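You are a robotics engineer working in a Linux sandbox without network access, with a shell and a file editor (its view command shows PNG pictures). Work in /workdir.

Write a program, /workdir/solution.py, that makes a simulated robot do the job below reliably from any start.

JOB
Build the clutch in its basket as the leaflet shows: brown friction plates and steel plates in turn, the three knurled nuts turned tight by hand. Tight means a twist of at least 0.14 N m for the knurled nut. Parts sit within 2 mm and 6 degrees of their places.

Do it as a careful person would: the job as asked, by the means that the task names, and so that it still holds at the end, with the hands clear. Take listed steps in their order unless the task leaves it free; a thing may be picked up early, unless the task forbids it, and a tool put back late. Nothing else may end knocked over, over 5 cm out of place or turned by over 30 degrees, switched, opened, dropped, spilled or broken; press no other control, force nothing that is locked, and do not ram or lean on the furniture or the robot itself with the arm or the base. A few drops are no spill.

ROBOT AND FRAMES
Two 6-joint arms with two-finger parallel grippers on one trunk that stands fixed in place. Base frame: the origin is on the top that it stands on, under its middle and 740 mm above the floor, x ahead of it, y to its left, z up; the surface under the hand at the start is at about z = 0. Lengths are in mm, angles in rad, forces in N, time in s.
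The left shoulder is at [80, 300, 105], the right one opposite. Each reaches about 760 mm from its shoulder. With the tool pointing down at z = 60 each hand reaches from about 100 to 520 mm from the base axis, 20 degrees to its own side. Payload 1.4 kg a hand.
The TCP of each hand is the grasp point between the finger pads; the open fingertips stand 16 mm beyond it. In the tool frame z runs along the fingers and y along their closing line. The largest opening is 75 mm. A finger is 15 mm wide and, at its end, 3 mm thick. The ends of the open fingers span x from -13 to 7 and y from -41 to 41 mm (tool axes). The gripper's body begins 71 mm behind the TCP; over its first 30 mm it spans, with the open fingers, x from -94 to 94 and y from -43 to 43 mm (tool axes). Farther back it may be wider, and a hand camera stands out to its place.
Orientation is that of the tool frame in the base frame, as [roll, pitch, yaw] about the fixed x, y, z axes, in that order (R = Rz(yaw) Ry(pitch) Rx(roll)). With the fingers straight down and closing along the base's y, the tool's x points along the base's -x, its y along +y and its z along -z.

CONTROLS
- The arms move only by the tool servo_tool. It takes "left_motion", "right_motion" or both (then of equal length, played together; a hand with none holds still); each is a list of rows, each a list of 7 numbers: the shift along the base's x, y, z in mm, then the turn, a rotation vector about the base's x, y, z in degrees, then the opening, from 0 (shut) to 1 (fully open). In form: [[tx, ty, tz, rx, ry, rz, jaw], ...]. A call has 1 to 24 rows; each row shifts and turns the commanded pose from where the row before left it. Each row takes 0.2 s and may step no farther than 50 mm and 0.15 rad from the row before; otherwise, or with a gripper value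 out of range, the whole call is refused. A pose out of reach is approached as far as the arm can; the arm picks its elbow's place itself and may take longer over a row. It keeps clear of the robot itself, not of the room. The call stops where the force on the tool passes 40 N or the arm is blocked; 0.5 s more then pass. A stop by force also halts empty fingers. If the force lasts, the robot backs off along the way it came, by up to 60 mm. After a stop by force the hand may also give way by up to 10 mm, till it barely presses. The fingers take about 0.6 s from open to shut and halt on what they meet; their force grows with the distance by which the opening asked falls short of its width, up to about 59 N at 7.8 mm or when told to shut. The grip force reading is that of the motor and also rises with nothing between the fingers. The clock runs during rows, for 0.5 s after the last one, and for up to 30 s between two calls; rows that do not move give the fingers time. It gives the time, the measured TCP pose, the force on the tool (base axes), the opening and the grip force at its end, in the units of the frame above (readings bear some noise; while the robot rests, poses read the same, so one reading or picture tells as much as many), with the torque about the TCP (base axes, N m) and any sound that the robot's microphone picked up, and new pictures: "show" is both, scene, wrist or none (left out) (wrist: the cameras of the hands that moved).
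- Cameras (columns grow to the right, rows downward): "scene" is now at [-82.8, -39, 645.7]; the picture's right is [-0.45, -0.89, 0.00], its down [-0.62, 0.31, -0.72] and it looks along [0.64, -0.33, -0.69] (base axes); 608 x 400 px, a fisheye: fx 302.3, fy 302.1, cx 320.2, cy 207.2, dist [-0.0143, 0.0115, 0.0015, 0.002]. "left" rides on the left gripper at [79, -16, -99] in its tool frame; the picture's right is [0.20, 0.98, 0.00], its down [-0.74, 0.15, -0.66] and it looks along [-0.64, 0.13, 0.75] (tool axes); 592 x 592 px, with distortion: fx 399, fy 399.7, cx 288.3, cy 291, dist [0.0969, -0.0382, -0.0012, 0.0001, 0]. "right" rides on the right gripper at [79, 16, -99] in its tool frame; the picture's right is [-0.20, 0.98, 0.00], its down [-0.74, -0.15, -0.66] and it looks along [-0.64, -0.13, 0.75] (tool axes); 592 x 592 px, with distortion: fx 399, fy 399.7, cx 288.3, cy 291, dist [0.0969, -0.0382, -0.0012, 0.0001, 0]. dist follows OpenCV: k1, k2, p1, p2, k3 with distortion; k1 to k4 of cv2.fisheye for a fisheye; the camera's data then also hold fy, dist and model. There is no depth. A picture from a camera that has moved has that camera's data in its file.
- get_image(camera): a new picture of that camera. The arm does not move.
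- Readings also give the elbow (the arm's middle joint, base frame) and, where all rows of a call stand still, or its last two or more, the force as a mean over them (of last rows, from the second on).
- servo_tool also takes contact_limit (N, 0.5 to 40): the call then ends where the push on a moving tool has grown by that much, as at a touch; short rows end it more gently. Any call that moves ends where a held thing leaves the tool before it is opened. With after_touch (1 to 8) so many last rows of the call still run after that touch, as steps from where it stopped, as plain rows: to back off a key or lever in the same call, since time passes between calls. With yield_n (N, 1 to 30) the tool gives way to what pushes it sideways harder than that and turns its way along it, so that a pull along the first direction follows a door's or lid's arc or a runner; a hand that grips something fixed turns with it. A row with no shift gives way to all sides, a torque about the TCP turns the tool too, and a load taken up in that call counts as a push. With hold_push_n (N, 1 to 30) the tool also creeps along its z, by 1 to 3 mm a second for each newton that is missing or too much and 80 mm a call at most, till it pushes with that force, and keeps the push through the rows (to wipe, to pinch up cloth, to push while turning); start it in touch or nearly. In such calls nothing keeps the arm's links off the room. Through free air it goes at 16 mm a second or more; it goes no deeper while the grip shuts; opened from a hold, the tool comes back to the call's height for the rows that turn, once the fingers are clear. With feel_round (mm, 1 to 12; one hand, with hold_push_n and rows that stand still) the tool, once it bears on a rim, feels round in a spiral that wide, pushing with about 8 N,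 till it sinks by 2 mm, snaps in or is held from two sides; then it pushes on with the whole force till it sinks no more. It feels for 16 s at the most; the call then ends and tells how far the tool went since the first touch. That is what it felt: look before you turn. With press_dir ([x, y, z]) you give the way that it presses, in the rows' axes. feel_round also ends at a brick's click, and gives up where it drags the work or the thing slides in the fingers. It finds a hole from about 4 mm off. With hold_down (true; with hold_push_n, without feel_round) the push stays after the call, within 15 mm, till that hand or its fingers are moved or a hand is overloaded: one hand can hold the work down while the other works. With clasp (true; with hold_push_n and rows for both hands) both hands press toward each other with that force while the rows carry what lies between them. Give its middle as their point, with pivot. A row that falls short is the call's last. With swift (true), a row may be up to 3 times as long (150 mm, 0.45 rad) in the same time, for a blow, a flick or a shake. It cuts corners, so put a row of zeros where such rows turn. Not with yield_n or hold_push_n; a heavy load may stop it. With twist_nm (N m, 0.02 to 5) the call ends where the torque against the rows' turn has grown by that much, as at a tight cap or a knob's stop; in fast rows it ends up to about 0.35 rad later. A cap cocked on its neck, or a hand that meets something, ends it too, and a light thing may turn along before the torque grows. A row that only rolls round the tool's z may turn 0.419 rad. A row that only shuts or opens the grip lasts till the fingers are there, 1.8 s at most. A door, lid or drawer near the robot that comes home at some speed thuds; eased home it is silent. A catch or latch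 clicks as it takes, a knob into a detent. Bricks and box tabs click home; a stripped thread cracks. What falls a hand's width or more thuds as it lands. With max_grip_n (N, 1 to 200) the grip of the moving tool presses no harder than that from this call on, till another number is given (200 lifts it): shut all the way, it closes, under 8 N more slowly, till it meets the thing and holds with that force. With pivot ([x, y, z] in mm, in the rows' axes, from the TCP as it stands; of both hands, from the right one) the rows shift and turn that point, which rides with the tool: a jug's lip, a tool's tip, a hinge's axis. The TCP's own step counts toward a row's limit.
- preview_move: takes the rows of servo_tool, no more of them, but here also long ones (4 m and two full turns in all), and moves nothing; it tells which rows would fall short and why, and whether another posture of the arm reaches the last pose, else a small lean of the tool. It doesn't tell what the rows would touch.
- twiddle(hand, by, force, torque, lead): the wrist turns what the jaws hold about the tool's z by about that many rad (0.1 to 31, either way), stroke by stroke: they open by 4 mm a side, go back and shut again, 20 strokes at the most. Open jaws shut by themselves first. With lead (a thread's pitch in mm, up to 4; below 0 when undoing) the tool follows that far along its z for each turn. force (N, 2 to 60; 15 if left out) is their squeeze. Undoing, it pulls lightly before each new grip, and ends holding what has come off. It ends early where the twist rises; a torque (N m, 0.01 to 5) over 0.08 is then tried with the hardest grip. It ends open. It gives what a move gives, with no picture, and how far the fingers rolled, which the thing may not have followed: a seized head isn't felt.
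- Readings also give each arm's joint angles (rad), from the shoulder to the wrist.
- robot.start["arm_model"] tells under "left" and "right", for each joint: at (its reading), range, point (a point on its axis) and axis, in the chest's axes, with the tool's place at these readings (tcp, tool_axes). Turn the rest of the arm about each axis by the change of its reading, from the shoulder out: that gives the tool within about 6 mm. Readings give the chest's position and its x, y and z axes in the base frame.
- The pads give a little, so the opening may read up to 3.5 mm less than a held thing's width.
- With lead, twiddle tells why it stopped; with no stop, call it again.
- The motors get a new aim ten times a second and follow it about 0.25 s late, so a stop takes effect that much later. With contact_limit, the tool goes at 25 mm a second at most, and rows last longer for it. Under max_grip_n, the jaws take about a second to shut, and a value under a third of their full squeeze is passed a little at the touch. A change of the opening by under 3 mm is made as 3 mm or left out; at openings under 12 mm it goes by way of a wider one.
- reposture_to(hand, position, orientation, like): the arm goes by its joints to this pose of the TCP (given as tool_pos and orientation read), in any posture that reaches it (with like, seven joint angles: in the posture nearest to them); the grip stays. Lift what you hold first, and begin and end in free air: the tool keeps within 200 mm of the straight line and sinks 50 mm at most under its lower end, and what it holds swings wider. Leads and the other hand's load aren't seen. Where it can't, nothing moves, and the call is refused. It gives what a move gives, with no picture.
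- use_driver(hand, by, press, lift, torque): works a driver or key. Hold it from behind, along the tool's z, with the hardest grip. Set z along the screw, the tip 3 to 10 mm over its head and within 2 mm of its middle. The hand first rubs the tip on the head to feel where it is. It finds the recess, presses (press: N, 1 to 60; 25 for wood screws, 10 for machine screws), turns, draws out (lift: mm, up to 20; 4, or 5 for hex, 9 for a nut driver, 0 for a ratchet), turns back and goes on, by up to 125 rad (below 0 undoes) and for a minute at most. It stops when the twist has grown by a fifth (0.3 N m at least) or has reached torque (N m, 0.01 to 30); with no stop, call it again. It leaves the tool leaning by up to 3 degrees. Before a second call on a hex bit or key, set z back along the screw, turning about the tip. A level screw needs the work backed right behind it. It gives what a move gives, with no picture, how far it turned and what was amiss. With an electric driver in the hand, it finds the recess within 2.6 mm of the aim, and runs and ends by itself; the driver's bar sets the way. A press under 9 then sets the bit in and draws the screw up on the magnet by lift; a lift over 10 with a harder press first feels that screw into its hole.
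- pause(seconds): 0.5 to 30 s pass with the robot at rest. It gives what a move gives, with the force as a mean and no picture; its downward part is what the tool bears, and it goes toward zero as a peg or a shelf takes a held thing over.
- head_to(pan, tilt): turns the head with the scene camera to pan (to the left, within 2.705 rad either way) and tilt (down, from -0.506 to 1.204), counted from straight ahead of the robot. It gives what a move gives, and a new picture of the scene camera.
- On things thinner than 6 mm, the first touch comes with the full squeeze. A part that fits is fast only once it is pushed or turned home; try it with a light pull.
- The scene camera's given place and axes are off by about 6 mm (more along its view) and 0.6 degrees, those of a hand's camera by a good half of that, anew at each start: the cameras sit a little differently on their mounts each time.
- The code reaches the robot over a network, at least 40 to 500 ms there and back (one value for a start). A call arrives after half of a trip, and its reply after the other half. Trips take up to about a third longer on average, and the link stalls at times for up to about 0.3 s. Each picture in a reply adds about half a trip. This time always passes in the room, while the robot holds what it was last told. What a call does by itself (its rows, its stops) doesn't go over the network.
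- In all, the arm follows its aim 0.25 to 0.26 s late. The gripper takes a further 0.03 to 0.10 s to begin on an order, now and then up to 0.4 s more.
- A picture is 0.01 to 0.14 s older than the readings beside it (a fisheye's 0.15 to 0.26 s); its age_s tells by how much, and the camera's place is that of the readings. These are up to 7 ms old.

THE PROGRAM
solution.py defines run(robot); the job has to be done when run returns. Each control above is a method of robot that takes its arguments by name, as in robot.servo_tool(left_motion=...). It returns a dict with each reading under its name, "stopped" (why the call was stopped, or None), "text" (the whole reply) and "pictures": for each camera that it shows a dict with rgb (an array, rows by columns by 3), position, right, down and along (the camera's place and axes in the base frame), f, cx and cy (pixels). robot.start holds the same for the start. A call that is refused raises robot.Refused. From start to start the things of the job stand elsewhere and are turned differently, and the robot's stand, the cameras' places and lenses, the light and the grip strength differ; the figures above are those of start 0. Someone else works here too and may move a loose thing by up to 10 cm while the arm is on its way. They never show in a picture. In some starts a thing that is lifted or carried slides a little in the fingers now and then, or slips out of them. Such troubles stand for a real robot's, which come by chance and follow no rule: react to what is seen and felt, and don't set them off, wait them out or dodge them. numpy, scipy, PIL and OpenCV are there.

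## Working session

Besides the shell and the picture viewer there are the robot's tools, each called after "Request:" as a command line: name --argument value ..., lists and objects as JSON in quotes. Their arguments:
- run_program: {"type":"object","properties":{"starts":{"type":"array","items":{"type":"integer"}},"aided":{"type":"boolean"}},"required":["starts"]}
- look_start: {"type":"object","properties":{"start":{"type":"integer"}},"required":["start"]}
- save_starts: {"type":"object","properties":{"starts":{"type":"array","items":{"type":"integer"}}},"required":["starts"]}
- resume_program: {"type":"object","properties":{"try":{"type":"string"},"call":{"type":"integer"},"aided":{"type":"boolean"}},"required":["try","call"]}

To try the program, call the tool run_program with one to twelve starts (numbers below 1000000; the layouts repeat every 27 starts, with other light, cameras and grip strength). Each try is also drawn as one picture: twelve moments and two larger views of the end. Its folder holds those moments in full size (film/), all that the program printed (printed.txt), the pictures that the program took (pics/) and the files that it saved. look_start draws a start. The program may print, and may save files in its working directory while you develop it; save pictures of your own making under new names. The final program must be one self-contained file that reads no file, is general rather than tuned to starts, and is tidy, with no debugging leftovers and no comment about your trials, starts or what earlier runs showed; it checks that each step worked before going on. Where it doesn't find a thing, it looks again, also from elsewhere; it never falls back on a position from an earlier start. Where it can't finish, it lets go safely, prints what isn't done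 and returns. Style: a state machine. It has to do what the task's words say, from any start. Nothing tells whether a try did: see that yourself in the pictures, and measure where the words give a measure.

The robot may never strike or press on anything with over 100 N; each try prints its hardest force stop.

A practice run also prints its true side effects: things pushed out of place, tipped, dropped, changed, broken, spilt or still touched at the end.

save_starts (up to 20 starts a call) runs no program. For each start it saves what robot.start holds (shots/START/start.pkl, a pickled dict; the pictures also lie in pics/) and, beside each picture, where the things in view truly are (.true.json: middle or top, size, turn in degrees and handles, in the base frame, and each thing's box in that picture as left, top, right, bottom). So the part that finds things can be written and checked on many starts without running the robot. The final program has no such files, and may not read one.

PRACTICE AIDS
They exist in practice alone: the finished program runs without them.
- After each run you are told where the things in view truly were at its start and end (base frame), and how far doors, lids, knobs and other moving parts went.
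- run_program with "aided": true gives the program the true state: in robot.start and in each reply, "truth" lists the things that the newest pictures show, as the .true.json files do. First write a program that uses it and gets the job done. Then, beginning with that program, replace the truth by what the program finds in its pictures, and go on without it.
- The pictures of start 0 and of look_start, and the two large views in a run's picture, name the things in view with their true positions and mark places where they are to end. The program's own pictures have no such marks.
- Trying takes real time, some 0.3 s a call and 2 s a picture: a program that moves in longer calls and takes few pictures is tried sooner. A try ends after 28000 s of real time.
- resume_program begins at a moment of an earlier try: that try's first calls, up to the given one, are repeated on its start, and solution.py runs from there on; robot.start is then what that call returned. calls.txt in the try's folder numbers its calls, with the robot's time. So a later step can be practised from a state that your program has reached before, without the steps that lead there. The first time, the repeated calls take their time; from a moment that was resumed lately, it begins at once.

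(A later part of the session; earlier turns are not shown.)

```bash
cd /workdir && cat src/c_vision.py
```

```text
# ---------------------------------------------------------------- pictures and edge fits

@dataclass
class Fit:
    T: np.ndarray
    score: float = 0.0          # how much of the outline lies on edges of the picture
    count: int = 0              # edge points in sight
    info: np.ndarray = None     # what the picture tells of the pose (an inverse covariance)


class View:
    """A picture, its lens, its camera's pose T, and the known solids that may stand in front of things."""

    def __init__(self, picture):
        self.rgb = np.ascontiguousarray(picture['rgb'])
        u, _, vt = np.linalg.svd(np.array([picture['right'], picture['down'], picture['along']], float).T)
        self.given = self.T = pose(u @ vt, picture['position'])
        self.focal = np.array([picture['f'], picture.get('fy', picture['f'])])
        self.centre = np.array([picture['cx'], picture['cy']])
        self.dist = np.array(picture['dist'], float)
        self.fisheye = picture['model'] == 'fisheye'
        self.soft = cv2.GaussianBlur(22 * np.sqrt(self.rgb.astype(np.float32) + 12), (0, 0), 0.7)
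        self.solids, self.cache = [], {}

    @property
    def eye(self):
        return self.T[:3, 3]

    def project(self, P):
        X, k = (np.asarray(P, float) - self.eye) @ self.T[:3, :3], self.dist
        if self.fisheye:
            r = np.hypot(X[..., 0], X[..., 1]) + 1e-9
            t = np.arctan2(r, X[..., 2])
            scale = t * np.polyval([k[3], k[2], k[1], k[0], 1], t * t) / r
            return X[..., :2] * scale[..., None] * self.focal + self.centre
        z = np.maximum(X[..., 2], 1e-3)
        x, y = X[..., 0] / z, X[..., 1] / z
        r2 = np.minimum(x * x + y * y, 1.6)
        g = 1 + r2 * (k[0] + r2 * (k[1] + r2 * k[4]))
        return np.stack([x * g + 2 * k[2] * x * y + k[3] * (r2 + 2 * x * x),
                         y * g + 2 * k[3] * x * y + k[2] * (r2 + 2 * y * y)], -1) * self.focal + self.centre

    def rays(self, uv):
        uv = np.asarray(uv, float)
        lens = np.array([[self.focal[0], 0, self.centre[0]], [0, self.focal[1], self.centre[1]], [0, 0, 1]])
        undistort = cv2.fisheye.undistortPoints if self.fisheye else cv2.undistortPoints
        flat = undistort(uv.reshape(-1, 1, 2), lens, self.dist).reshape(uv.shape)
        return unit(np.concatenate([flat, np.ones(flat.shape[:-1] + (1,))], -1)) @ self.T[:3, :3].T

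    def ground(self, uv, z):
        """Where the pixels' rays meet the height z."""
        d = self.rays(uv)
        return self.eye + d * ((z - self.eye[2]) / np.minimum(d[..., 2], -1e-3))[..., None]

    def scale(self, p):
        """Pixels to a millimetre at p."""
        return self.focal[0] / norm(p - self.eye)

    def framed(self, uv, border=3):
        return np.all((uv > border) & (uv < np.array(self.rgb.shape[1::-1]) - 1 - border), axis=-1)

    def behind(self, shape, T, P, grow=0.5):
        """Which points a solid hides."""
        centre, radius = shape.size()
        back = inv(T)
        eye, Q = apply(back, self.eye), apply(back, P)
        rays = unit(Q - eye)
        hidden = (centre - eye) @ (centre - eye) - (rays @ (centre - eye)) ** 2 < (radius + grow) ** 2
        if hidden.any():
            hidden[hidden] = shape.hides(eye, Q[hidden], grow)
        return hidden

    def shows(self, P, but=None):
        """Which points are in the picture, with no known solid (but those of one owner) in front of them."""
        seen = self.framed(self.project(P))
        if not seen.any():
            return seen
        middle = P[seen].mean(0)
        line, width = middle - self.eye, norm(P[seen] - middle, axis=1).max()
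        for owner, shape, T in self.solids:
            centre, radius = shape.size()
            offset = apply(T, centre) - self.eye
            apart = norm(offset - line * np.clip(offset @ line / (line @ line), 0, 1))
            if owner is not but and apart < radius + width:
                seen[seen] = ~self.behind(shape, T, P[seen])
        return seen

    def edges(self, shape, T, but=None):
        """The shape's edge points that are in sight, and their tangents, in its own frame."""
        eye = apply(inv(T), self.eye)
        P, D = shape.outline(eye)
        keep = norm(np.cross(unit(P - eye), D), axis=1) > 0.3
        keep[keep] = ~shape.hides(eye, P[keep])
        keep[keep] = self.shows(apply(T, P[keep]), but)
        return P[keep], D[keep]

    def trace(self, P, D):
        """Pixels and picture normals of edge points."""
        uv = self.project(P)
        return uv, unit(self.project(P + 0.2 * D) - uv)[:, ::-1] * [1, -1]

    def steps(self, uv, normal, reach):
        """The strongest changes of colour along each normal: their offsets and weights."""
        s = np.arange(-reach - 0.5, reach + 0.6, 0.5)
        line, along = uv[:, None] + s[:, None] * normal[:, None], 1.2 * normal[:, None, ::-1] * [1, -1]
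        a, b, c = (sample(self.soft, line + k * along) for k in (-1, 0, 1))
        mean = (a + b + c) / 3
        g = np.maximum(norm(mean[:, 2:] - mean[:, :-2], axis=-1) - norm(c - a, axis=-1)[:, 1:-1] / 2.4, 0)
        left, mid, right = g[:, :-2], g[:, 1:-1], g[:, 2:]
        peak = np.where((mid > left) & (mid >= right) & (mid > 3), mid, 0)
        at = s[2:-2] + 0.25 * (left - right) / np.minimum(left - 2 * mid + right, -1e-6) * (peak > 0)
        best = np.argsort(-peak, 1)[:, :4]
        peak = np.take_along_axis(peak, best, 1)
        return np.take_along_axis(at, best, 1), peak / (peak + 12)

    def fit(self, shape, T, cov, prior=None, sigmas=(4, 2.5, 1.5, 1, 0.7), but=None):
        """Draws the shape from T onto the picture's edges; cov is how far it may be from the prior pose."""
        prior, stiffness = T if prior is None else prior, inv(cov)
        for k, sigma in enumerate(sigmas):
            if k % 2 == 0:
                P, D = self.edges(shape, T, but)
            if len(P) < 8:
                return Fit(T)
            X = apply(T, P)
            uv, normal = self.trace(X, D @ T[:3, :3].T)
            at, strength = self.steps(uv, normal, int(2.5 * sigma + 2))
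            G = np.stack([((self.project(X + 0.01 * e) - uv) * normal).sum(1) * 100 for e in np.eye(3)], 1)
            J, off, d = np.c_[G, np.cross(X - T[:3, 3], G)], gap(prior, T), np.zeros(6)
            for _ in range(8):
                pull = strength * np.exp(-0.5 * ((at - (J @ d)[:, None]) / sigma) ** 2)
                total = pull.sum(1)
                found = total / (total + 0.25)
                weight = found / (2 * sigma ** 2)
                info = J.T @ (J * weight[:, None])
                d = np.linalg.solve(info + stiffness,
                                    J.T @ (weight * (pull * at).sum(1) / (total + 1e-9)) - stiffness @ off)
            T = nudge(T, d)
        return Fit(T, found.mean(), len(P), info)

    def grain(self):
        """The edges' directions as doubled angles, weighted by how clear the edges are."""
        if 'grain' not in self.cache:
            gx, gy = cv2.Sobel(self.soft, -1, 1, 0) / 8, cv2.Sobel(self.soft, -1, 0, 1) / 8
            xx, yy, xy = (gx * gx).sum(2), (gy * gy).sum(2), (gx * gy).sum(2)
            m = np.sqrt(xx + yy) + 1e-6
            weight = (m > 2) / ((m + 8) * m)
            self.cache['grain'] = cv2.GaussianBlur(np.dstack([(xx - yy) * weight, 2 * xy * weight]), (0, 0), 1.5)
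        return self.cache['grain']

    def slide(self, shape, T, reach, but=None, level=False):
        """Slides the shape across the picture, by up to reach pixels, to where its outline matches best.

        It swings about the eye, or with level it keeps its height and its turn.
        """
        P, D = self.edges(shape, T, but)
        if len(P) < 8:
            return Fit(T)
        uv, n = self.trace(apply(T, P), D @ T[:3, :3].T)
        pixel = uv.round().astype(int)
        (x0, y0), (x1, y1) = pixel.min(0), pixel.max(0) + 1
        template = np.zeros((y1 - y0, x1 - x0, 2), np.float32)
        np.add.at(template, (pixel[:, 1] - y0, pixel[:, 0] - x0),
                  np.c_[n[:, 0] ** 2 - n[:, 1] ** 2, 2 * n[:, 0] * n[:, 1]])
        padded = cv2.copyMakeBorder(self.grain(), *[reach] * 4, cv2.BORDER_CONSTANT)
        match = cv2.matchTemplate(padded[y0:y1 + 2 * reach, x0:x1 + 2 * reach], template, cv2.TM_CCORR) / len(P)
        _, score, _, place = cv2.minMaxLoc(match)
        if level:
            return Fit(pose(T[:3, :3], self.ground(self.project(T[:3, 3]) + place - reach, T[2, 3])), score, len(P))
        turn = swing(*self.rays([uv.mean(0), uv.mean(0) + place - reach]))
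        return Fit(pose(turn, self.eye - turn @ self.eye) @ T, score, len(P))

    def search(self, shape, guesses, cov, reach, but=None, level=False):
        """The best fit from several guesses."""
        slid = sorted((self.slide(shape, T, reach, but, level) for T in guesses), key=lambda f: -f.score)
        return max((self.fit(shape, f.T, cov, but=but) for f in slid[:4]), key=lambda f: f.score)


def sample(image, uv):
    uv = np.asarray(uv, np.float32)
    grid = uv if uv.ndim == 3 else uv[None]
    values = cv2.remap(image, grid[..., 0], grid[..., 1], cv2.INTER_LINEAR, borderMode=cv2.BORDER_REPLICATE)
    return values if uv.ndim == 3 else values[0]


class Group:
    """Several placed shapes, fitted as one."""

    def __init__(self, members):
        self.members = members

    def outline(self, eye):
        points, tangents = [], []
        for shape, T in self.members:
            own_eye = apply(inv(T), eye)
            P, D = shape.outline(own_eye)
            keep = ~shape.hides(own_eye, P)
            points.append(apply(T, P[keep]))
            tangents.append(D[keep] @ T[:3, :3].T)
        return np.vstack(points), np.vstack(tangents)

    def hides(self, eye, P):
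        return (norm(P[:, :2], axis=1) > 90) & BASKET.hides(eye, P)


KIT = Group(FIXTURE)
```

```bash
cd /workdir && cat src/d_arm.py
```

```text
# ---------------------------------------------------------------- the arms

LOWEST = np.array([-2.583, -1.536, 0.27, -1.536, 0.035, -2.059])
HIGHEST = np.array([3.019, 2.059, 3.054, 1.536, 3.107, 2.059])
OPEN = 75.0
ROWS = 24

# An arm's errors: its stand (6), its joints' zeros (6), their sag (3), its hand (6), and what changes from place to place (6).
ERROR_SIZES = np.r_[12, 12, 8, radians([0.7, 0.7, 1.2]), radians([2.5] * 6), radians([0.5] * 3),
                    2, 2, 2, radians([0.6] * 3), 0.8, 0.8, 0.8, radians([0.25] * 3)]
LOCAL = slice(21, 27)


class Arm:
    """One arm: its kinematics, what has been learnt of their errors, and its moves."""

    def __init__(self, robot, hand):
        self.robot, self.hand, self.sign = robot, hand, 1 if hand == 'right' else -1
        self.foot = np.array([60.0, -300 * self.sign, 105])
        self.stand = pose()         # the robot's base frame in the fixture's frame
        self.errors, self.cov = np.zeros(27), np.diag(ERROR_SIZES ** 2)
        self.mount = None           # the camera in the tool frame
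        self.calibrated = False
        self.jaw = OPEN
        self.q = self.cut_short = None
        self.read(robot.start)
        self.aim = self.reading     # where the commands so far would bring the tool, as it is read

    # -- the arm as it is read

    def chain(self, q):
        """The places of shoulder, elbow and both wrist joints, and the tool's pose, in the base frame."""
        R = rz(self.sign * q[0])
        joints = [self.foot + R @ [20, 0, 0]]
        for angle, link in zip(q[1:4], ([0, 0, 264], [-60, 0, 245], [0, 0, 74])):
            R = R @ ry(angle)
            joints.append(joints[-1] + R @ link)
        R = R @ rx(self.sign * (q[4] - pi / 2)) @ rz(self.sign * q[5])
        return np.array(joints), pose(R, joints[-1] + R @ [44, 0, 166.3])

    def angles(self, T):
        """Joint angles for a tool pose in the base frame; beyond reach the elbow comes out straight."""
        R = T[:3, :3]
        wrist = T[:3, 3] - R @ [44, 0, 166.3] - self.foot
        azimuth = np.arctan2(wrist[1], wrist[0])
        local = rz(-azimuth) @ R
        lean, pitch = -np.arcsin(np.clip(local[1, 2], -1, 1)), np.arctan2(local[0, 2], local[2, 2]) % (2 * pi)
        rest = rx(-lean) @ ry(-pitch) @ local
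        u, v = np.hypot(*wrist[:2]) - 20 - 74 * sin(pitch), wrist[2] - 74 * cos(pitch)
        forearm = np.hypot(60, 245)
        bend = np.arccos(np.clip((u * u + v * v - 264 ** 2 - forearm ** 2) / (2 * 264 * forearm), -1, 1))
        shoulder = np.arctan2(u, v) - np.arctan2(forearm * sin(bend), 264 + forearm * cos(bend))
        elbow = bend + np.arctan2(60, 245)
        return np.array([self.sign * azimuth, shoulder, elbow, pitch - shoulder - elbow,
                         pi / 2 + self.sign * lean, self.sign * np.arctan2(rest[1, 0], rest[0, 0])])

    def read(self, reply):
        roll, pitch, yaw = reply[self.hand + '_orientation']
        reading = pose(rz(yaw) @ ry(pitch) @ rx(roll), reply[self.hand + '_tool_pos'])
        if self.q is not None:
            self.forget(norm(gap(self.reading, reading) * [1, 1, 1, 150, 150, 150]))
        self.reading, self.q = reading, self.angles(reading)
        self.width, self.force = reply[self.hand + '_width'], np.array(reply[self.hand + '_ft_force'])
        self.twist = -reading[:3, 2] @ reply[self.hand + '_moment']
        return reply

    # -- the arm as it truly stands

    @staticmethod
    def bent(q, errors):
        """How far the joints truly stand from their readings."""
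        hand, forearm, upper_arm = 150 * sin(q[1:4].sum()), 250 * sin(q[1] + q[2] - 0.24), 264 * sin(q[1])
        levers = np.array([upper_arm + forearm + hand, forearm + hand, hand]) / 400
        return errors[6:12] + np.r_[0, errors[12:15] * levers, 0, 0]

    def ends(self, errors):
        return nudge(self.stand, errors[:6]), nudge(pose(), errors[15:21] + errors[LOCAL])

    def tool(self, q=None, errors=None):
        """The tool's true pose at the readings q."""
        q, errors = self.q if q is None else q, self.errors if errors is None else errors
        stand, hand = self.ends(errors)
        return stand @ self.chain(q + self.bent(q, errors))[1] @ hand

    def joints(self, q):
        return apply(self.ends(self.errors)[0], self.chain(q + self.bent(q, self.errors))[0])

    def base(self):
        return apply(self.ends(self.errors)[0], self.foot)

    def solve(self, T, margin=0.04):
        """The readings at which the tool truly has the pose T, or None."""
        stand, hand = self.ends(self.errors)
        true = self.angles(inv(stand) @ T @ inv(hand))
        q = true - self.bent(true - self.bent(true, self.errors), self.errors)
        within = np.all(q > LOWEST + margin) and np.all(q < HIGHEST - margin) and true[2] > LOWEST[2]
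        return q if within else None

    def facing(self, p, pitch=0, roll=0):
        """A tool pose at p, leaning away from the arm's base by pitch degrees."""
        out = np.asarray(p, float) - self.base()
        return pose(rz(np.arctan2(out[1], out[0])) @ ry(-radians(pitch)) @ rz(radians(roll)) @ DOWN, p)

    def forget(self, travel):
        """What was learnt for one place fades as the arm moves on."""
        fade = np.ones(27)
        fade[LOCAL] = np.exp(-0.03 - travel / 120) if travel > 0.3 else 1
        self.errors = self.errors * fade
        self.cov = self.cov * np.outer(fade, fade) + np.diag((1 - fade ** 2) * ERROR_SIZES ** 2)

    def sensitivity(self):
        """How each error moves the fixture as the hand's camera sees it."""
        back = inv(self.tool())
        return np.array([gap(pose(), self.tool(errors=self.errors + 1e-4 * e) @ back) for e in np.eye(27)]).T / -1e-4

    def learn(self, J, fit):
        """Takes in where a picture shows the fixture."""
        S, gain, info = J @ self.cov @ J.T, self.cov @ J.T, 0.05 * fit.info
        self.errors = self.errors + gain @ np.linalg.solve(S, gap(pose(), fit.T))
        self.cov = self.cov - gain @ info @ inv(S @ info + np.eye(6)) @ gain.T
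        self.cov = (self.cov + self.cov.T) / 2

    # -- moves

    def play(self, path, trust=0.35, **options):
        """Runs through the joint readings in path, a row for each; with no path it stands still for a row.

        The joints trail their command. A share (trust) of what they then lack is taken as lasting, and is
        made up for in the next move.
        """
        poses = [self.chain(q)[1] for q in path] or [self.aim]
        while True:
            part, poses = poses[:ROWS], poses[ROWS:]
            steps = [gap(a, b) for a, b in zip([self.aim] + part, part)]
            rows = [[*map(float, np.r_[d[:3], np.degrees(d[3:])]), self.jaw / OPEN] for d in steps]
            reply = self.read(self.robot.servo_tool(**{self.hand + '_motion': rows}, **options))
            self.cut_short = reply['stopped'] or next((str(reply[k]) for k in reply if 'out of reach' in k), None)
            self.aim = self.reading if self.cut_short else part[-1]
            if self.cut_short or not poses:
                self.aim = nudge(self.aim, trust * gap(self.aim, self.reading))
                return reply

    def between(self, a, b, step, turn=0.138):
        """Joint readings from a to b, so that the tool steps no farther than step (mm) and turn (rad)."""
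        poses = [self.chain(a + t * (b - a))[1] for t in np.linspace(0, 1, 9)]
        steps = np.array([gap(A, B) for A, B in zip(poses, poses[1:])])
        n = int(8 * max(norm(steps[:, :3], axis=1).max() / step, norm(steps[:, 3:], axis=1).max() / turn)) + 1
        return [a + (b - a) * (k + 1) / n for k in range(n)]

    def follow(self, route, step=42, **options):
        """Goes through the joint readings of a route."""
        legs = zip([self.angles(self.aim)] + route, route)
        return self.play([q for a, b in legs for q in self.between(a, b, step)], **options)

    def glide(self, *goals, step=12, **options):
        """Goes in straight lines through true poses."""
        start, route = self.tool(self.angles(self.aim)), []
        for goal in goals:
            d = gap(start, goal)
            n = int(max(norm(d[:3]) / step, norm(d[3:]) / 0.12)) + 1
            route += [self.solve(nudge(start, d * (k + 1) / n), -0.01) for k in range(n)]
            start = goal
        if route[-1] is None:
            raise Trouble('the %s arm cannot reach that far' % self.hand)
        return self.follow([q for q in route if q is not None], **options)

    def settle(self, goal, sideways, upward, tries=3):
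        """Works off what the soft joints leave between the tool and its goal."""
        for _ in range(tries):
            d = gap(goal, self.tool())
            if norm(d[:2]) < sideways and abs(d[2]) < upward and norm(d[3:]) < radians(1):
                break
            self.aim = nudge(self.aim, 0.5 * gap(self.aim, self.reading))
            self.glide(goal)

    def grip(self, width, **options):
        self.jaw = float(np.clip(width, 0, OPEN))
        return self.play([], 0, **options)


class Trouble(Exception):
    """A step did not work."""
```

```bash
cd /workdir && cat src/e_plan.py
```

```text
# ---------------------------------------------------------------- room to move

FINGER = finger_shape(0)
BODY = box((-94, 10), (-45, 45), (-71, -180))
FLIP = pose(rx(pi))
SPANS = np.linspace(0, 1, 10)[:, None]
HOVER = 45.0
SIGHT = 440.0                   # how far a hand's camera makes out the parts


def camera_body(sign):
    axes = np.array([[-0.2 * sign, 0.98, 0], [-0.74, -0.15 * sign, -0.66], [-0.64, -0.13 * sign, 0.75]])
    return np.vstack([box((-20, 20), (-18, 22), (0, -24)) @ axes + [79, 16 * sign, -99], box((8, 12), (-20, 20), (-90, -150))])


HAND_CORNERS = {sign: [BODY, camera_body(sign)] for sign in (1, -1)}
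HAND_FACES = {sign: [faces(c) for c in corners] for sign, corners in HAND_CORNERS.items()}


def outside(hulls, P):
    """How far each point lies outside the nearest of some convex hulls."""
    return np.min([(planes[:, :3] @ P.T + planes[:, 3:]).max(0) for planes in hulls], axis=0)


def finger_room(P, narrow, wide):
    """How far each point (tool frame) is from the fingers as they go from one opening to another."""
    y = np.abs(P[:, 1]) - narrow / 2
    y = np.where(y < 1.4, y, np.maximum(y - (wide - narrow) / 2, 1.4))
    return outside(FINGER.blocks[:3], np.c_[P[:, 0], y, P[:, 2]])


def meets_itself(arm, q):
    """Whether the arm is at the end of a joint's range, or its hand too near its own foot or upper arm."""
    joints, T = arm.chain(q)
    if np.any(q < LOWEST - 0.01) or np.any(q > HIGHEST + 0.01) or (joints[3] - arm.foot) @ rz(arm.sign * q[0])[:, 0] < 75:
        return True
    if norm((T[:3, 3] - arm.foot)[:2]) > 250:
        return False
    foot, upper_arm = (apply(inv(T), P) for P in (arm.foot - SPANS * 105 * UP, joints[0] + SPANS * (joints[1] - joints[0])))
    body, camera = ([planes] for planes in HAND_FACES[arm.sign])
    gaps = (outside(body, np.vstack([foot, upper_arm])).min() - 65, outside(camera, foot).min() - 46,
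            outside(camera, upper_arm).min() - 30, finger_room(foot, 60, 60).min() - 60)
    return min(gaps) < 0


class Space:
    """Points on all that an arm must keep clear of; they lie close together round the place of work."""

    def __init__(self, solids, work=None):
        clouds = []
        for shape, T in solids:
            centre, radius = shape.size()
            step, pad = (15, 7) if radius > 170 else (7, 1.5)
            P = apply(T, shape.skin(step))
            if work is not None and radius <= 170 and norm(apply(T, centre) - work) < radius + 70:
                fine = apply(T, shape.skin(2))
                fine = fine[(norm(fine - work, axis=1) < 70) & (fine[:, 2] > work[2] - 20)]
                clouds.append(np.c_[fine, np.zeros(len(fine))])
                P = P[norm(P - work, axis=1) > 66]
            clouds.append(np.c_[P, np.full(len(P), pad)])
        cloud = np.vstack(clouds)
        self.points, self.pads = cloud[cloud[:, 2] > 0.5, :3], cloud[cloud[:, 2] > 0.5, 3]
        self.tree = cKDTree(self.points)
        self.tall = cKDTree(self.points[self.points[:, 2] > 60])

    def near(self, T, centre, radius):
        found = self.tree.query_ball_point(apply(T, centre), radius)
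        return apply(inv(T), self.points[found]), self.pads[found]

    def room(self, arm, q, narrow, wide):
        return -50.0 if meets_itself(arm, q) else self.clearance(arm, q, narrow, wide)

    def clearance(self, arm, q, narrow, wide, load=None):
        """How near the arm comes to anything at the readings q, with its fingers between two openings."""
        T, joints = arm.tool(q), arm.joints(q)
        links = [a + SPANS * (b - a) for a, b in zip(joints, joints[1:])]
        rooms = [apply(T, np.vstack(HAND_CORNERS[arm.sign]))[:, 2].min() - 1,
                 apply(T, box((-5, 7), (-wide / 2 - 2.8, wide / 2 + 2.8), (16,)))[:, 2].min() + 2.5,
                 self.tall.query(np.vstack(links), distance_upper_bound=120)[0].min() - 50]
        P, pads = self.near(T, [-20, 0, -20], 105)
        if len(P):
            rooms.append((finger_room(P, narrow, wide) - pads).min())
        P, pads = self.near(T, [0, 0, -120], 150)
        if len(P):
            rooms.append((outside(HAND_FACES[arm.sign], P) - pads).min() - 3)
        if load is not None:
            kind, held = load
            P, pads = self.near(T @ held, [0, 0, 0], kind.radius + 50)
            rooms.append((T @ held)[2, 3] - kind.half - kind.radius * sin(radians(tilt(T @ held))))
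            rooms.append(norm((T @ held)[:3, 3] - arm.base()) - kind.radius - 55)
            if len(P):
                reach = kind.radius + (6.5 if kind is FRICTION else 0)
                rooms.append((np.maximum(norm(P[:, :2], axis=1) - reach, np.abs(P[:, 2]) - kind.half) - pads).min())
        return min(rooms)

    def clear(self, arm, q, p):
        """Whether the hand's camera has a free line of sight to p."""
        eye = (arm.tool(q) @ arm.mount)[:3, 3]
        line = eye + np.outer(np.linspace(0, 1 - 70 / norm(p - eye), 25), p - eye)
        return self.tree.query(line)[0].min() > 14

    def route(self, arm, goal, load=None):
        """Joint readings that lead from where the arm is to the goal, clear of everything."""
        def room(q):
            return self.clearance(arm, q, *sorted((arm.width, arm.width if load else arm.jaw)), load)

        def free(a, b):
            """Near its ends a route may be as cramped as they are."""
            for q in arm.between(a, b, 20):
                need = min([margin] + [spare - 1.5 + 0.12 * apart(q, end) for end, spare in ends])
                if room(q) < need or (meets_itself(arm, q) and min(apart(q, start), apart(q, goal)) > 50):
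                    return False
            return True

        start = arm.q
        ends = [(start, room(start)), (goal, room(goal))]
        ways = [[]] + [[raised(arm, start, h), raised(arm, goal, h)] for h in (30, 60, 100, 150)]
        ways += [[raised(arm, start, h), folded(start[0]), folded(goal[0]), raised(arm, goal, k)]
                 for h, k in product((60, 0), repeat=2)]
        for margin in (22, 9):
            for way in ways:
                if all(free(a, b) for a, b in zip([start] + way, way + [goal])):
                    return way + [goal]
            way = explore(start, goal, free)
            if way:
                return way
        raise Trouble('the %s arm finds no free way' % arm.hand)


def apart(a, b):
    """About how many millimetres lie between two postures."""
    return norm((a - b) * [400, 400, 300, 200, 200, 80], axis=-1)


def explore(start, goal, free):
    """Grows trees of free moves from both ends till they meet; gives the postures after the start, or None."""
    rng, trees = np.random.default_rng(1), ([[start]], [[goal]])
    for k in range(700):
        turn = rng.uniform(min(start[0], goal[0]) - 0.5, max(start[0], goal[0]) + 0.5)
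        aim = folded(turn) + rng.normal(size=6) * [0, 0.45, 0.45, 0.25, 0.15, 0.9] + rng.uniform() * np.array([0, 0.7, -0.4, -0.3, 0, 0])
        tree, other = trees[k % 2], trees[1 - k % 2]
        way = min(tree, key=lambda w: apart(w[-1], aim))
        q = way[-1] + (aim - way[-1]) * min(1, rng.uniform(40, 200) / apart(aim, way[-1]))
        if not free(way[-1], q):
            continue
        tree.append(way + [q])
        back = min(other, key=lambda w: apart(w[-1], q))
        if free(q, back[-1]):
            way, short = (tree[-1] + back[::-1])[::-1 if k % 2 else 1], []
            while len(way) > 1:
                way = way[next((n for n in range(len(way) - 1, 1, -1) if free(way[0], way[n])), 1):]
                short.append(way[0])
            return short
    return None


def folded(turn):
    """Joint readings with the hand drawn in, high over the table."""
    return np.array([turn, -0.55, 1.85, 1.42, pi / 2, 0.0])


def raised(arm, q, height):
    """Joint readings with the tool that much higher: straight up, or else by leaning the shoulder back."""
    straight = arm.solve(lifted(arm.tool(q), height))
    if straight is not None:
        return straight
    lever = max(norm(arm.tool(q)[:2, 3] - arm.base()[:2]) - 20, 150)
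    return q - np.array([0, height / lever, 0, 0, 0, 0])


def viewpoints(arm, p, distance, rolls=(0, 45, -45, 90, -90)):
    """Joint readings at which the hand's camera sees p from that far, in front of the fingers; the best first."""
    sight = arm.mount[:3, :3] @ unit([0, -0.33, 1])
    found = []
    for pitch, roll in product((-36, -24, -12, 0, 12, 24, 36), rolls):
        R = arm.facing(p, pitch, roll)[:3, :3]
        q = arm.solve(pose(R, p - R @ (arm.mount[:3, 3] + distance * sight)), 0.08)
        if q is not None:
            found.append((abs(pitch + 10) + abs(roll) / 5, q))
    return [q for _, q in sorted(found, key=lambda f: f[0])]


def covered(arm, q, P):
    """Which points the hand's camera would see well at the readings q."""
    X = apply(inv(arm.tool(q) @ arm.mount), P)
    u, v = (X[:, :2] / np.maximum(X[:, 2:], 1)).T
    beside_fingers = (np.abs(u) < 0.6) & (v > -0.6) & (v < -0.12)
    return (norm(X, axis=1) < SIGHT - 60) & (beside_fingers | ((np.abs(u) < 0.24) & (np.abs(v) < 0.25)))


def outlooks(arm, space, cells, variant):
    """Joint readings that have stretches of the given cells in view; each variant views them in another way."""
    distance, rolls = ((290, (0, 45, -45, 90, -90)), (240, (50, -50, 0, -100)), (260, (-60, 100, 20)))[variant % 3]
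    cells = cells[norm((cells - arm.base())[:, :2], axis=1) < 760]
    found = []
    for p in cells[np.unique(cells[:, :2] // 70, axis=0, return_index=True)[1]]:
        for roll in rolls:
            free = (q for q in viewpoints(arm, p, distance, [roll]) if space.room(arm, q, OPEN, OPEN) > 25)
            q = next(free, None)
            if q is not None and space.clear(arm, q, p):
                found.append(q)
                break
    return found


# ---------------------------------------------------------------- grips

@dataclass(eq=False)
class Grip:
    held: np.ndarray            # the part's pose in the tool frame
    width: float                # the opening on the part
    loose: float                # the opening that just frees it
    cost: float = 0.0

    @property
    def slant(self):
        """Degrees between the tool and the part's axis."""
        return 180 - tilt(self.held)

    @property
    def squeeze(self):
        return OPEN if self.loose < self.width else 0.0


def grips(kind):
    """The ways to hold a kind of part: round its waist, or a ring from inside or by its wall."""
    if kind.waist:
        turns = range(0, kind.fold, 10) if kind.fold else [0]
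        spots = [(a, 0, 2 * kind.waist[0], 2 * kind.waist[0] + 9, 0) for a in turns]
    elif kind is FRICTION:
        spots = [(a, 0, 69, 61, 0) for a in range(0, 60, 10)] + [(0, y, 19, 28, 3) for y in (-48, 48)]
    else:
        spots = [(0, y, 16, 25, 0) for y in (-43, 43)]
    widest = 50 if kind in PLATES else 90 if kind.either_way else 175
    slants = [s for a in [0, 8, 15, 22, 30, 36, 41, 45, 49, 53, 60, 75, 90, 105, 120, 135, 150, 165] if a <= widest
              for s in {a, -a}]
    found = []
    for slant, (rank, bite), (turn, y, width, loose, cost) in product(slants, enumerate(kind.bites), spots):
        R = ry(-radians(slant)) @ DOWN
        pad = np.array([0.5 + np.clip(4.2 * sin(radians(slant)), -3, 3), 0, 12.3])
        below = -((np.array([[-5, 0, 16], [7, 0, 16]]) - pad) @ R.T)[:, 2].min()
        height = kind.half - bite + below
        if abs(slant) > 55:
            height, pad = kind.waist[1] + 2 * rank, pad - [0, 0, 1]
        tool = pose(rz(radians(turn))) @ pose(R, np.array([0, y, height]) - R @ pad)
        found.append(Grip(inv(tool), width, loose, cost + 1.5 * rank))
    return found


GRIPS = {kind: grips(kind) for kind in PLATES + SMALL}


def likenesses(kind, T, toward):
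    """The poses in which a part looks as it does at T. A round one's begin with the x axis level, or toward a bearing."""
    found = []
    for S in [T, T @ FLIP] if kind.either_way else [T]:
        if kind.either_way and S[2, 2] < -0.5:
            continue
        if not kind.fold:
            level = np.cross(UP, S[:3, 2]) if 8 < tilt(S) < 172 else np.cross(UP, toward)
            local = S[:3, :3].T @ level
            S = S @ pose(rz(np.arctan2(local[1], local[0]) - pi / 2))
        found += [S @ pose(rz(radians(a))) for a in range(0, 360, kind.fold or 15)]
    return found


@dataclass
class Goal:
    """Where a part is to be let go."""
    T: np.ndarray
    entry: float = 0.0          # how much higher it first meets something
    hover: float = HOVER        # how much higher it is clear of everything
    fall: float = 0.0           # how much higher it may be let go
    cost: float = 0.0
    seat: bool = False          # its place in the clutch, not a spot on the table


@dataclass
class Plan:
    cost: float
    arm: Arm
    grip: Grip
    take: np.ndarray            # the part's pose as it is taken
    goal: Goal
    put: np.ndarray             # the part's pose as it is let go


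def posture_cost(arm, q):
    near_limit = np.maximum(0.2 - np.minimum(q - LOWEST, HIGHEST - q), 0)
    return 0.5 * q[5] ** 2 + 2 * (q[4] - pi / 2) ** 2 + 40 * (near_limit ** 2).sum()


def cramped(room):
    return np.inf if room < 0.3 else 0.6 * max(4 - room, 0) ** 2


def best_put(arm, kind, grip, goal, space):
    """The cost and the pose of the best way to let a gripped part go at a goal."""
    options = []
    for T in likenesses(kind, goal.T, goal.T[:3, 3] - arm.base()):
        tool = T @ inv(grip.held)
        q = arm.solve(tool) if tool[2, 2] < -0.45 else None
        if q is not None and (not goal.seat or arm.solve(lifted(tool, goal.hover), 0.02) is not None):
            options.append((posture_cost(arm, q), T))
    best = np.inf, None
    for cost, T in sorted(options, key=lambda o: o[0])[:10]:
        for fall in np.arange(0, goal.fall + 0.1, 1.5):
            q = arm.solve(lifted(T @ inv(grip.held), fall))
            if cost + 0.5 * fall >= best[0] or q is None:
                break
            room = space.room(arm, q, *sorted((grip.width, grip.loose))) + (1.5 if goal.fall else 0)
            if cost + 0.5 * fall + cramped(room) < best[0]:
                best = cost + 0.5 * fall + cramped(room), lifted(T, fall)
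    return best


def make_plan(arm, part, goals, solids, bound=np.inf):
    """The cheapest way for an arm to bring a part to one of the goals, if one is cheaper than bound."""
    kind, here = part.kind, Space(solids, part.p)
    poses = likenesses(kind, part.T, part.p - arm.base())
    own = kind.shape.skin(2)
    options = []
    for grip in GRIPS[kind]:
        least = grip.cost + min(goal.cost + slant_cost(kind, grip, goal) for goal in goals)
        for T in poses if least < bound else []:
            tool = T @ inv(grip.held)
            q = arm.solve(tool, 0.02) if tool[2, 2] < -0.5 and abs(tool[2, 1]) < 0.5 else None
            if q is not None and all(norm(gap(tool, bad) / [4, 4, 2, .2, .2, .2]) > 1 for bad in part.barred):
                cost = posture_cost(arm, q) + 5 * (1 + tool[2, 2]) + 12 * tool[2, 1] ** 2
                options.append((least + cost, grip.cost + cost, grip, T, q))
    best, puts, spaces = None, {}, {}
    for least, cost, grip, T, q in sorted(options, key=lambda o: o[0]):
        if least >= bound:
            break
        if puts.get(grip, (0,))[0] + cost >= bound:
            continue
        if kind in PLATES and finger_room(apply(grip.held, own), grip.loose, grip.loose).min() < 1.5:
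            puts[grip] = np.inf, None, None
            continue
        openings = sorted((grip.width, grip.loose))
        cost += cramped(here.room(arm, q, *openings))
        if cost >= bound or min(here.room(arm, raised(arm, q, h), *openings) for h in (12, 28, HOVER)) < 0.3:
            continue
        if grip not in puts:
            puts[grip] = np.inf, None, None
            for k, goal in enumerate(goals):
                extra = goal.cost + slant_cost(kind, grip, goal)
                if extra < min(puts[grip][0], bound):
                    if k not in spaces:
                        spaces[k] = Space(solids, goal.T[:3, 3])
                    put_cost, put = best_put(arm, kind, grip, goal, spaces[k])
                    if put_cost + extra < puts[grip][0]:
                        puts[grip] = put_cost + extra, goal, put
        if cost + puts[grip][0] < bound:
            bound = cost + puts[grip][0]
            best = Plan(bound, arm, grip, T, *puts[grip][1:])
    return best


def slant_cost(kind, grip, goal):
    """Parts go into the clutch best with the tool along their axis; a nut has to be turned that way."""
    if not goal.seat:
        return grip.slant / 40 if tilt(goal.T) < 45 else 0
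    if grip.slant > (16 if kind is NUT else 42):
        return np.inf
    return grip.slant / (1 if kind is NUT else 10 if kind in (FRICTION, STEEL) else 4)


def renew(plan, part, solids):
    """Fits a plan to where its part has been seen since; tells whether the plan still holds."""
    arm, grip = plan.arm, plan.grip
    take = min(likenesses(part.kind, part.T, part.p - arm.base()), key=lambda T: norm(gap(plan.take, T)[3:]))
    if not part.kind.fold:
        take = pose(swing(plan.take[:3, 2], take[:3, 2]) @ plan.take[:3, :3], part.p)
    q, d = arm.solve(take @ inv(grip.held), 0.0), gap(plan.take, take)
    if q is None or norm(d[:3]) > 14 or norm(d[3:]) > radians(12):
        return False
    plan.take, space = take, Space(solids, part.p)
    return min(space.room(arm, raised(arm, q, h), *sorted((grip.width, grip.loose))) for h in (0, 12, 28)) > 0
```

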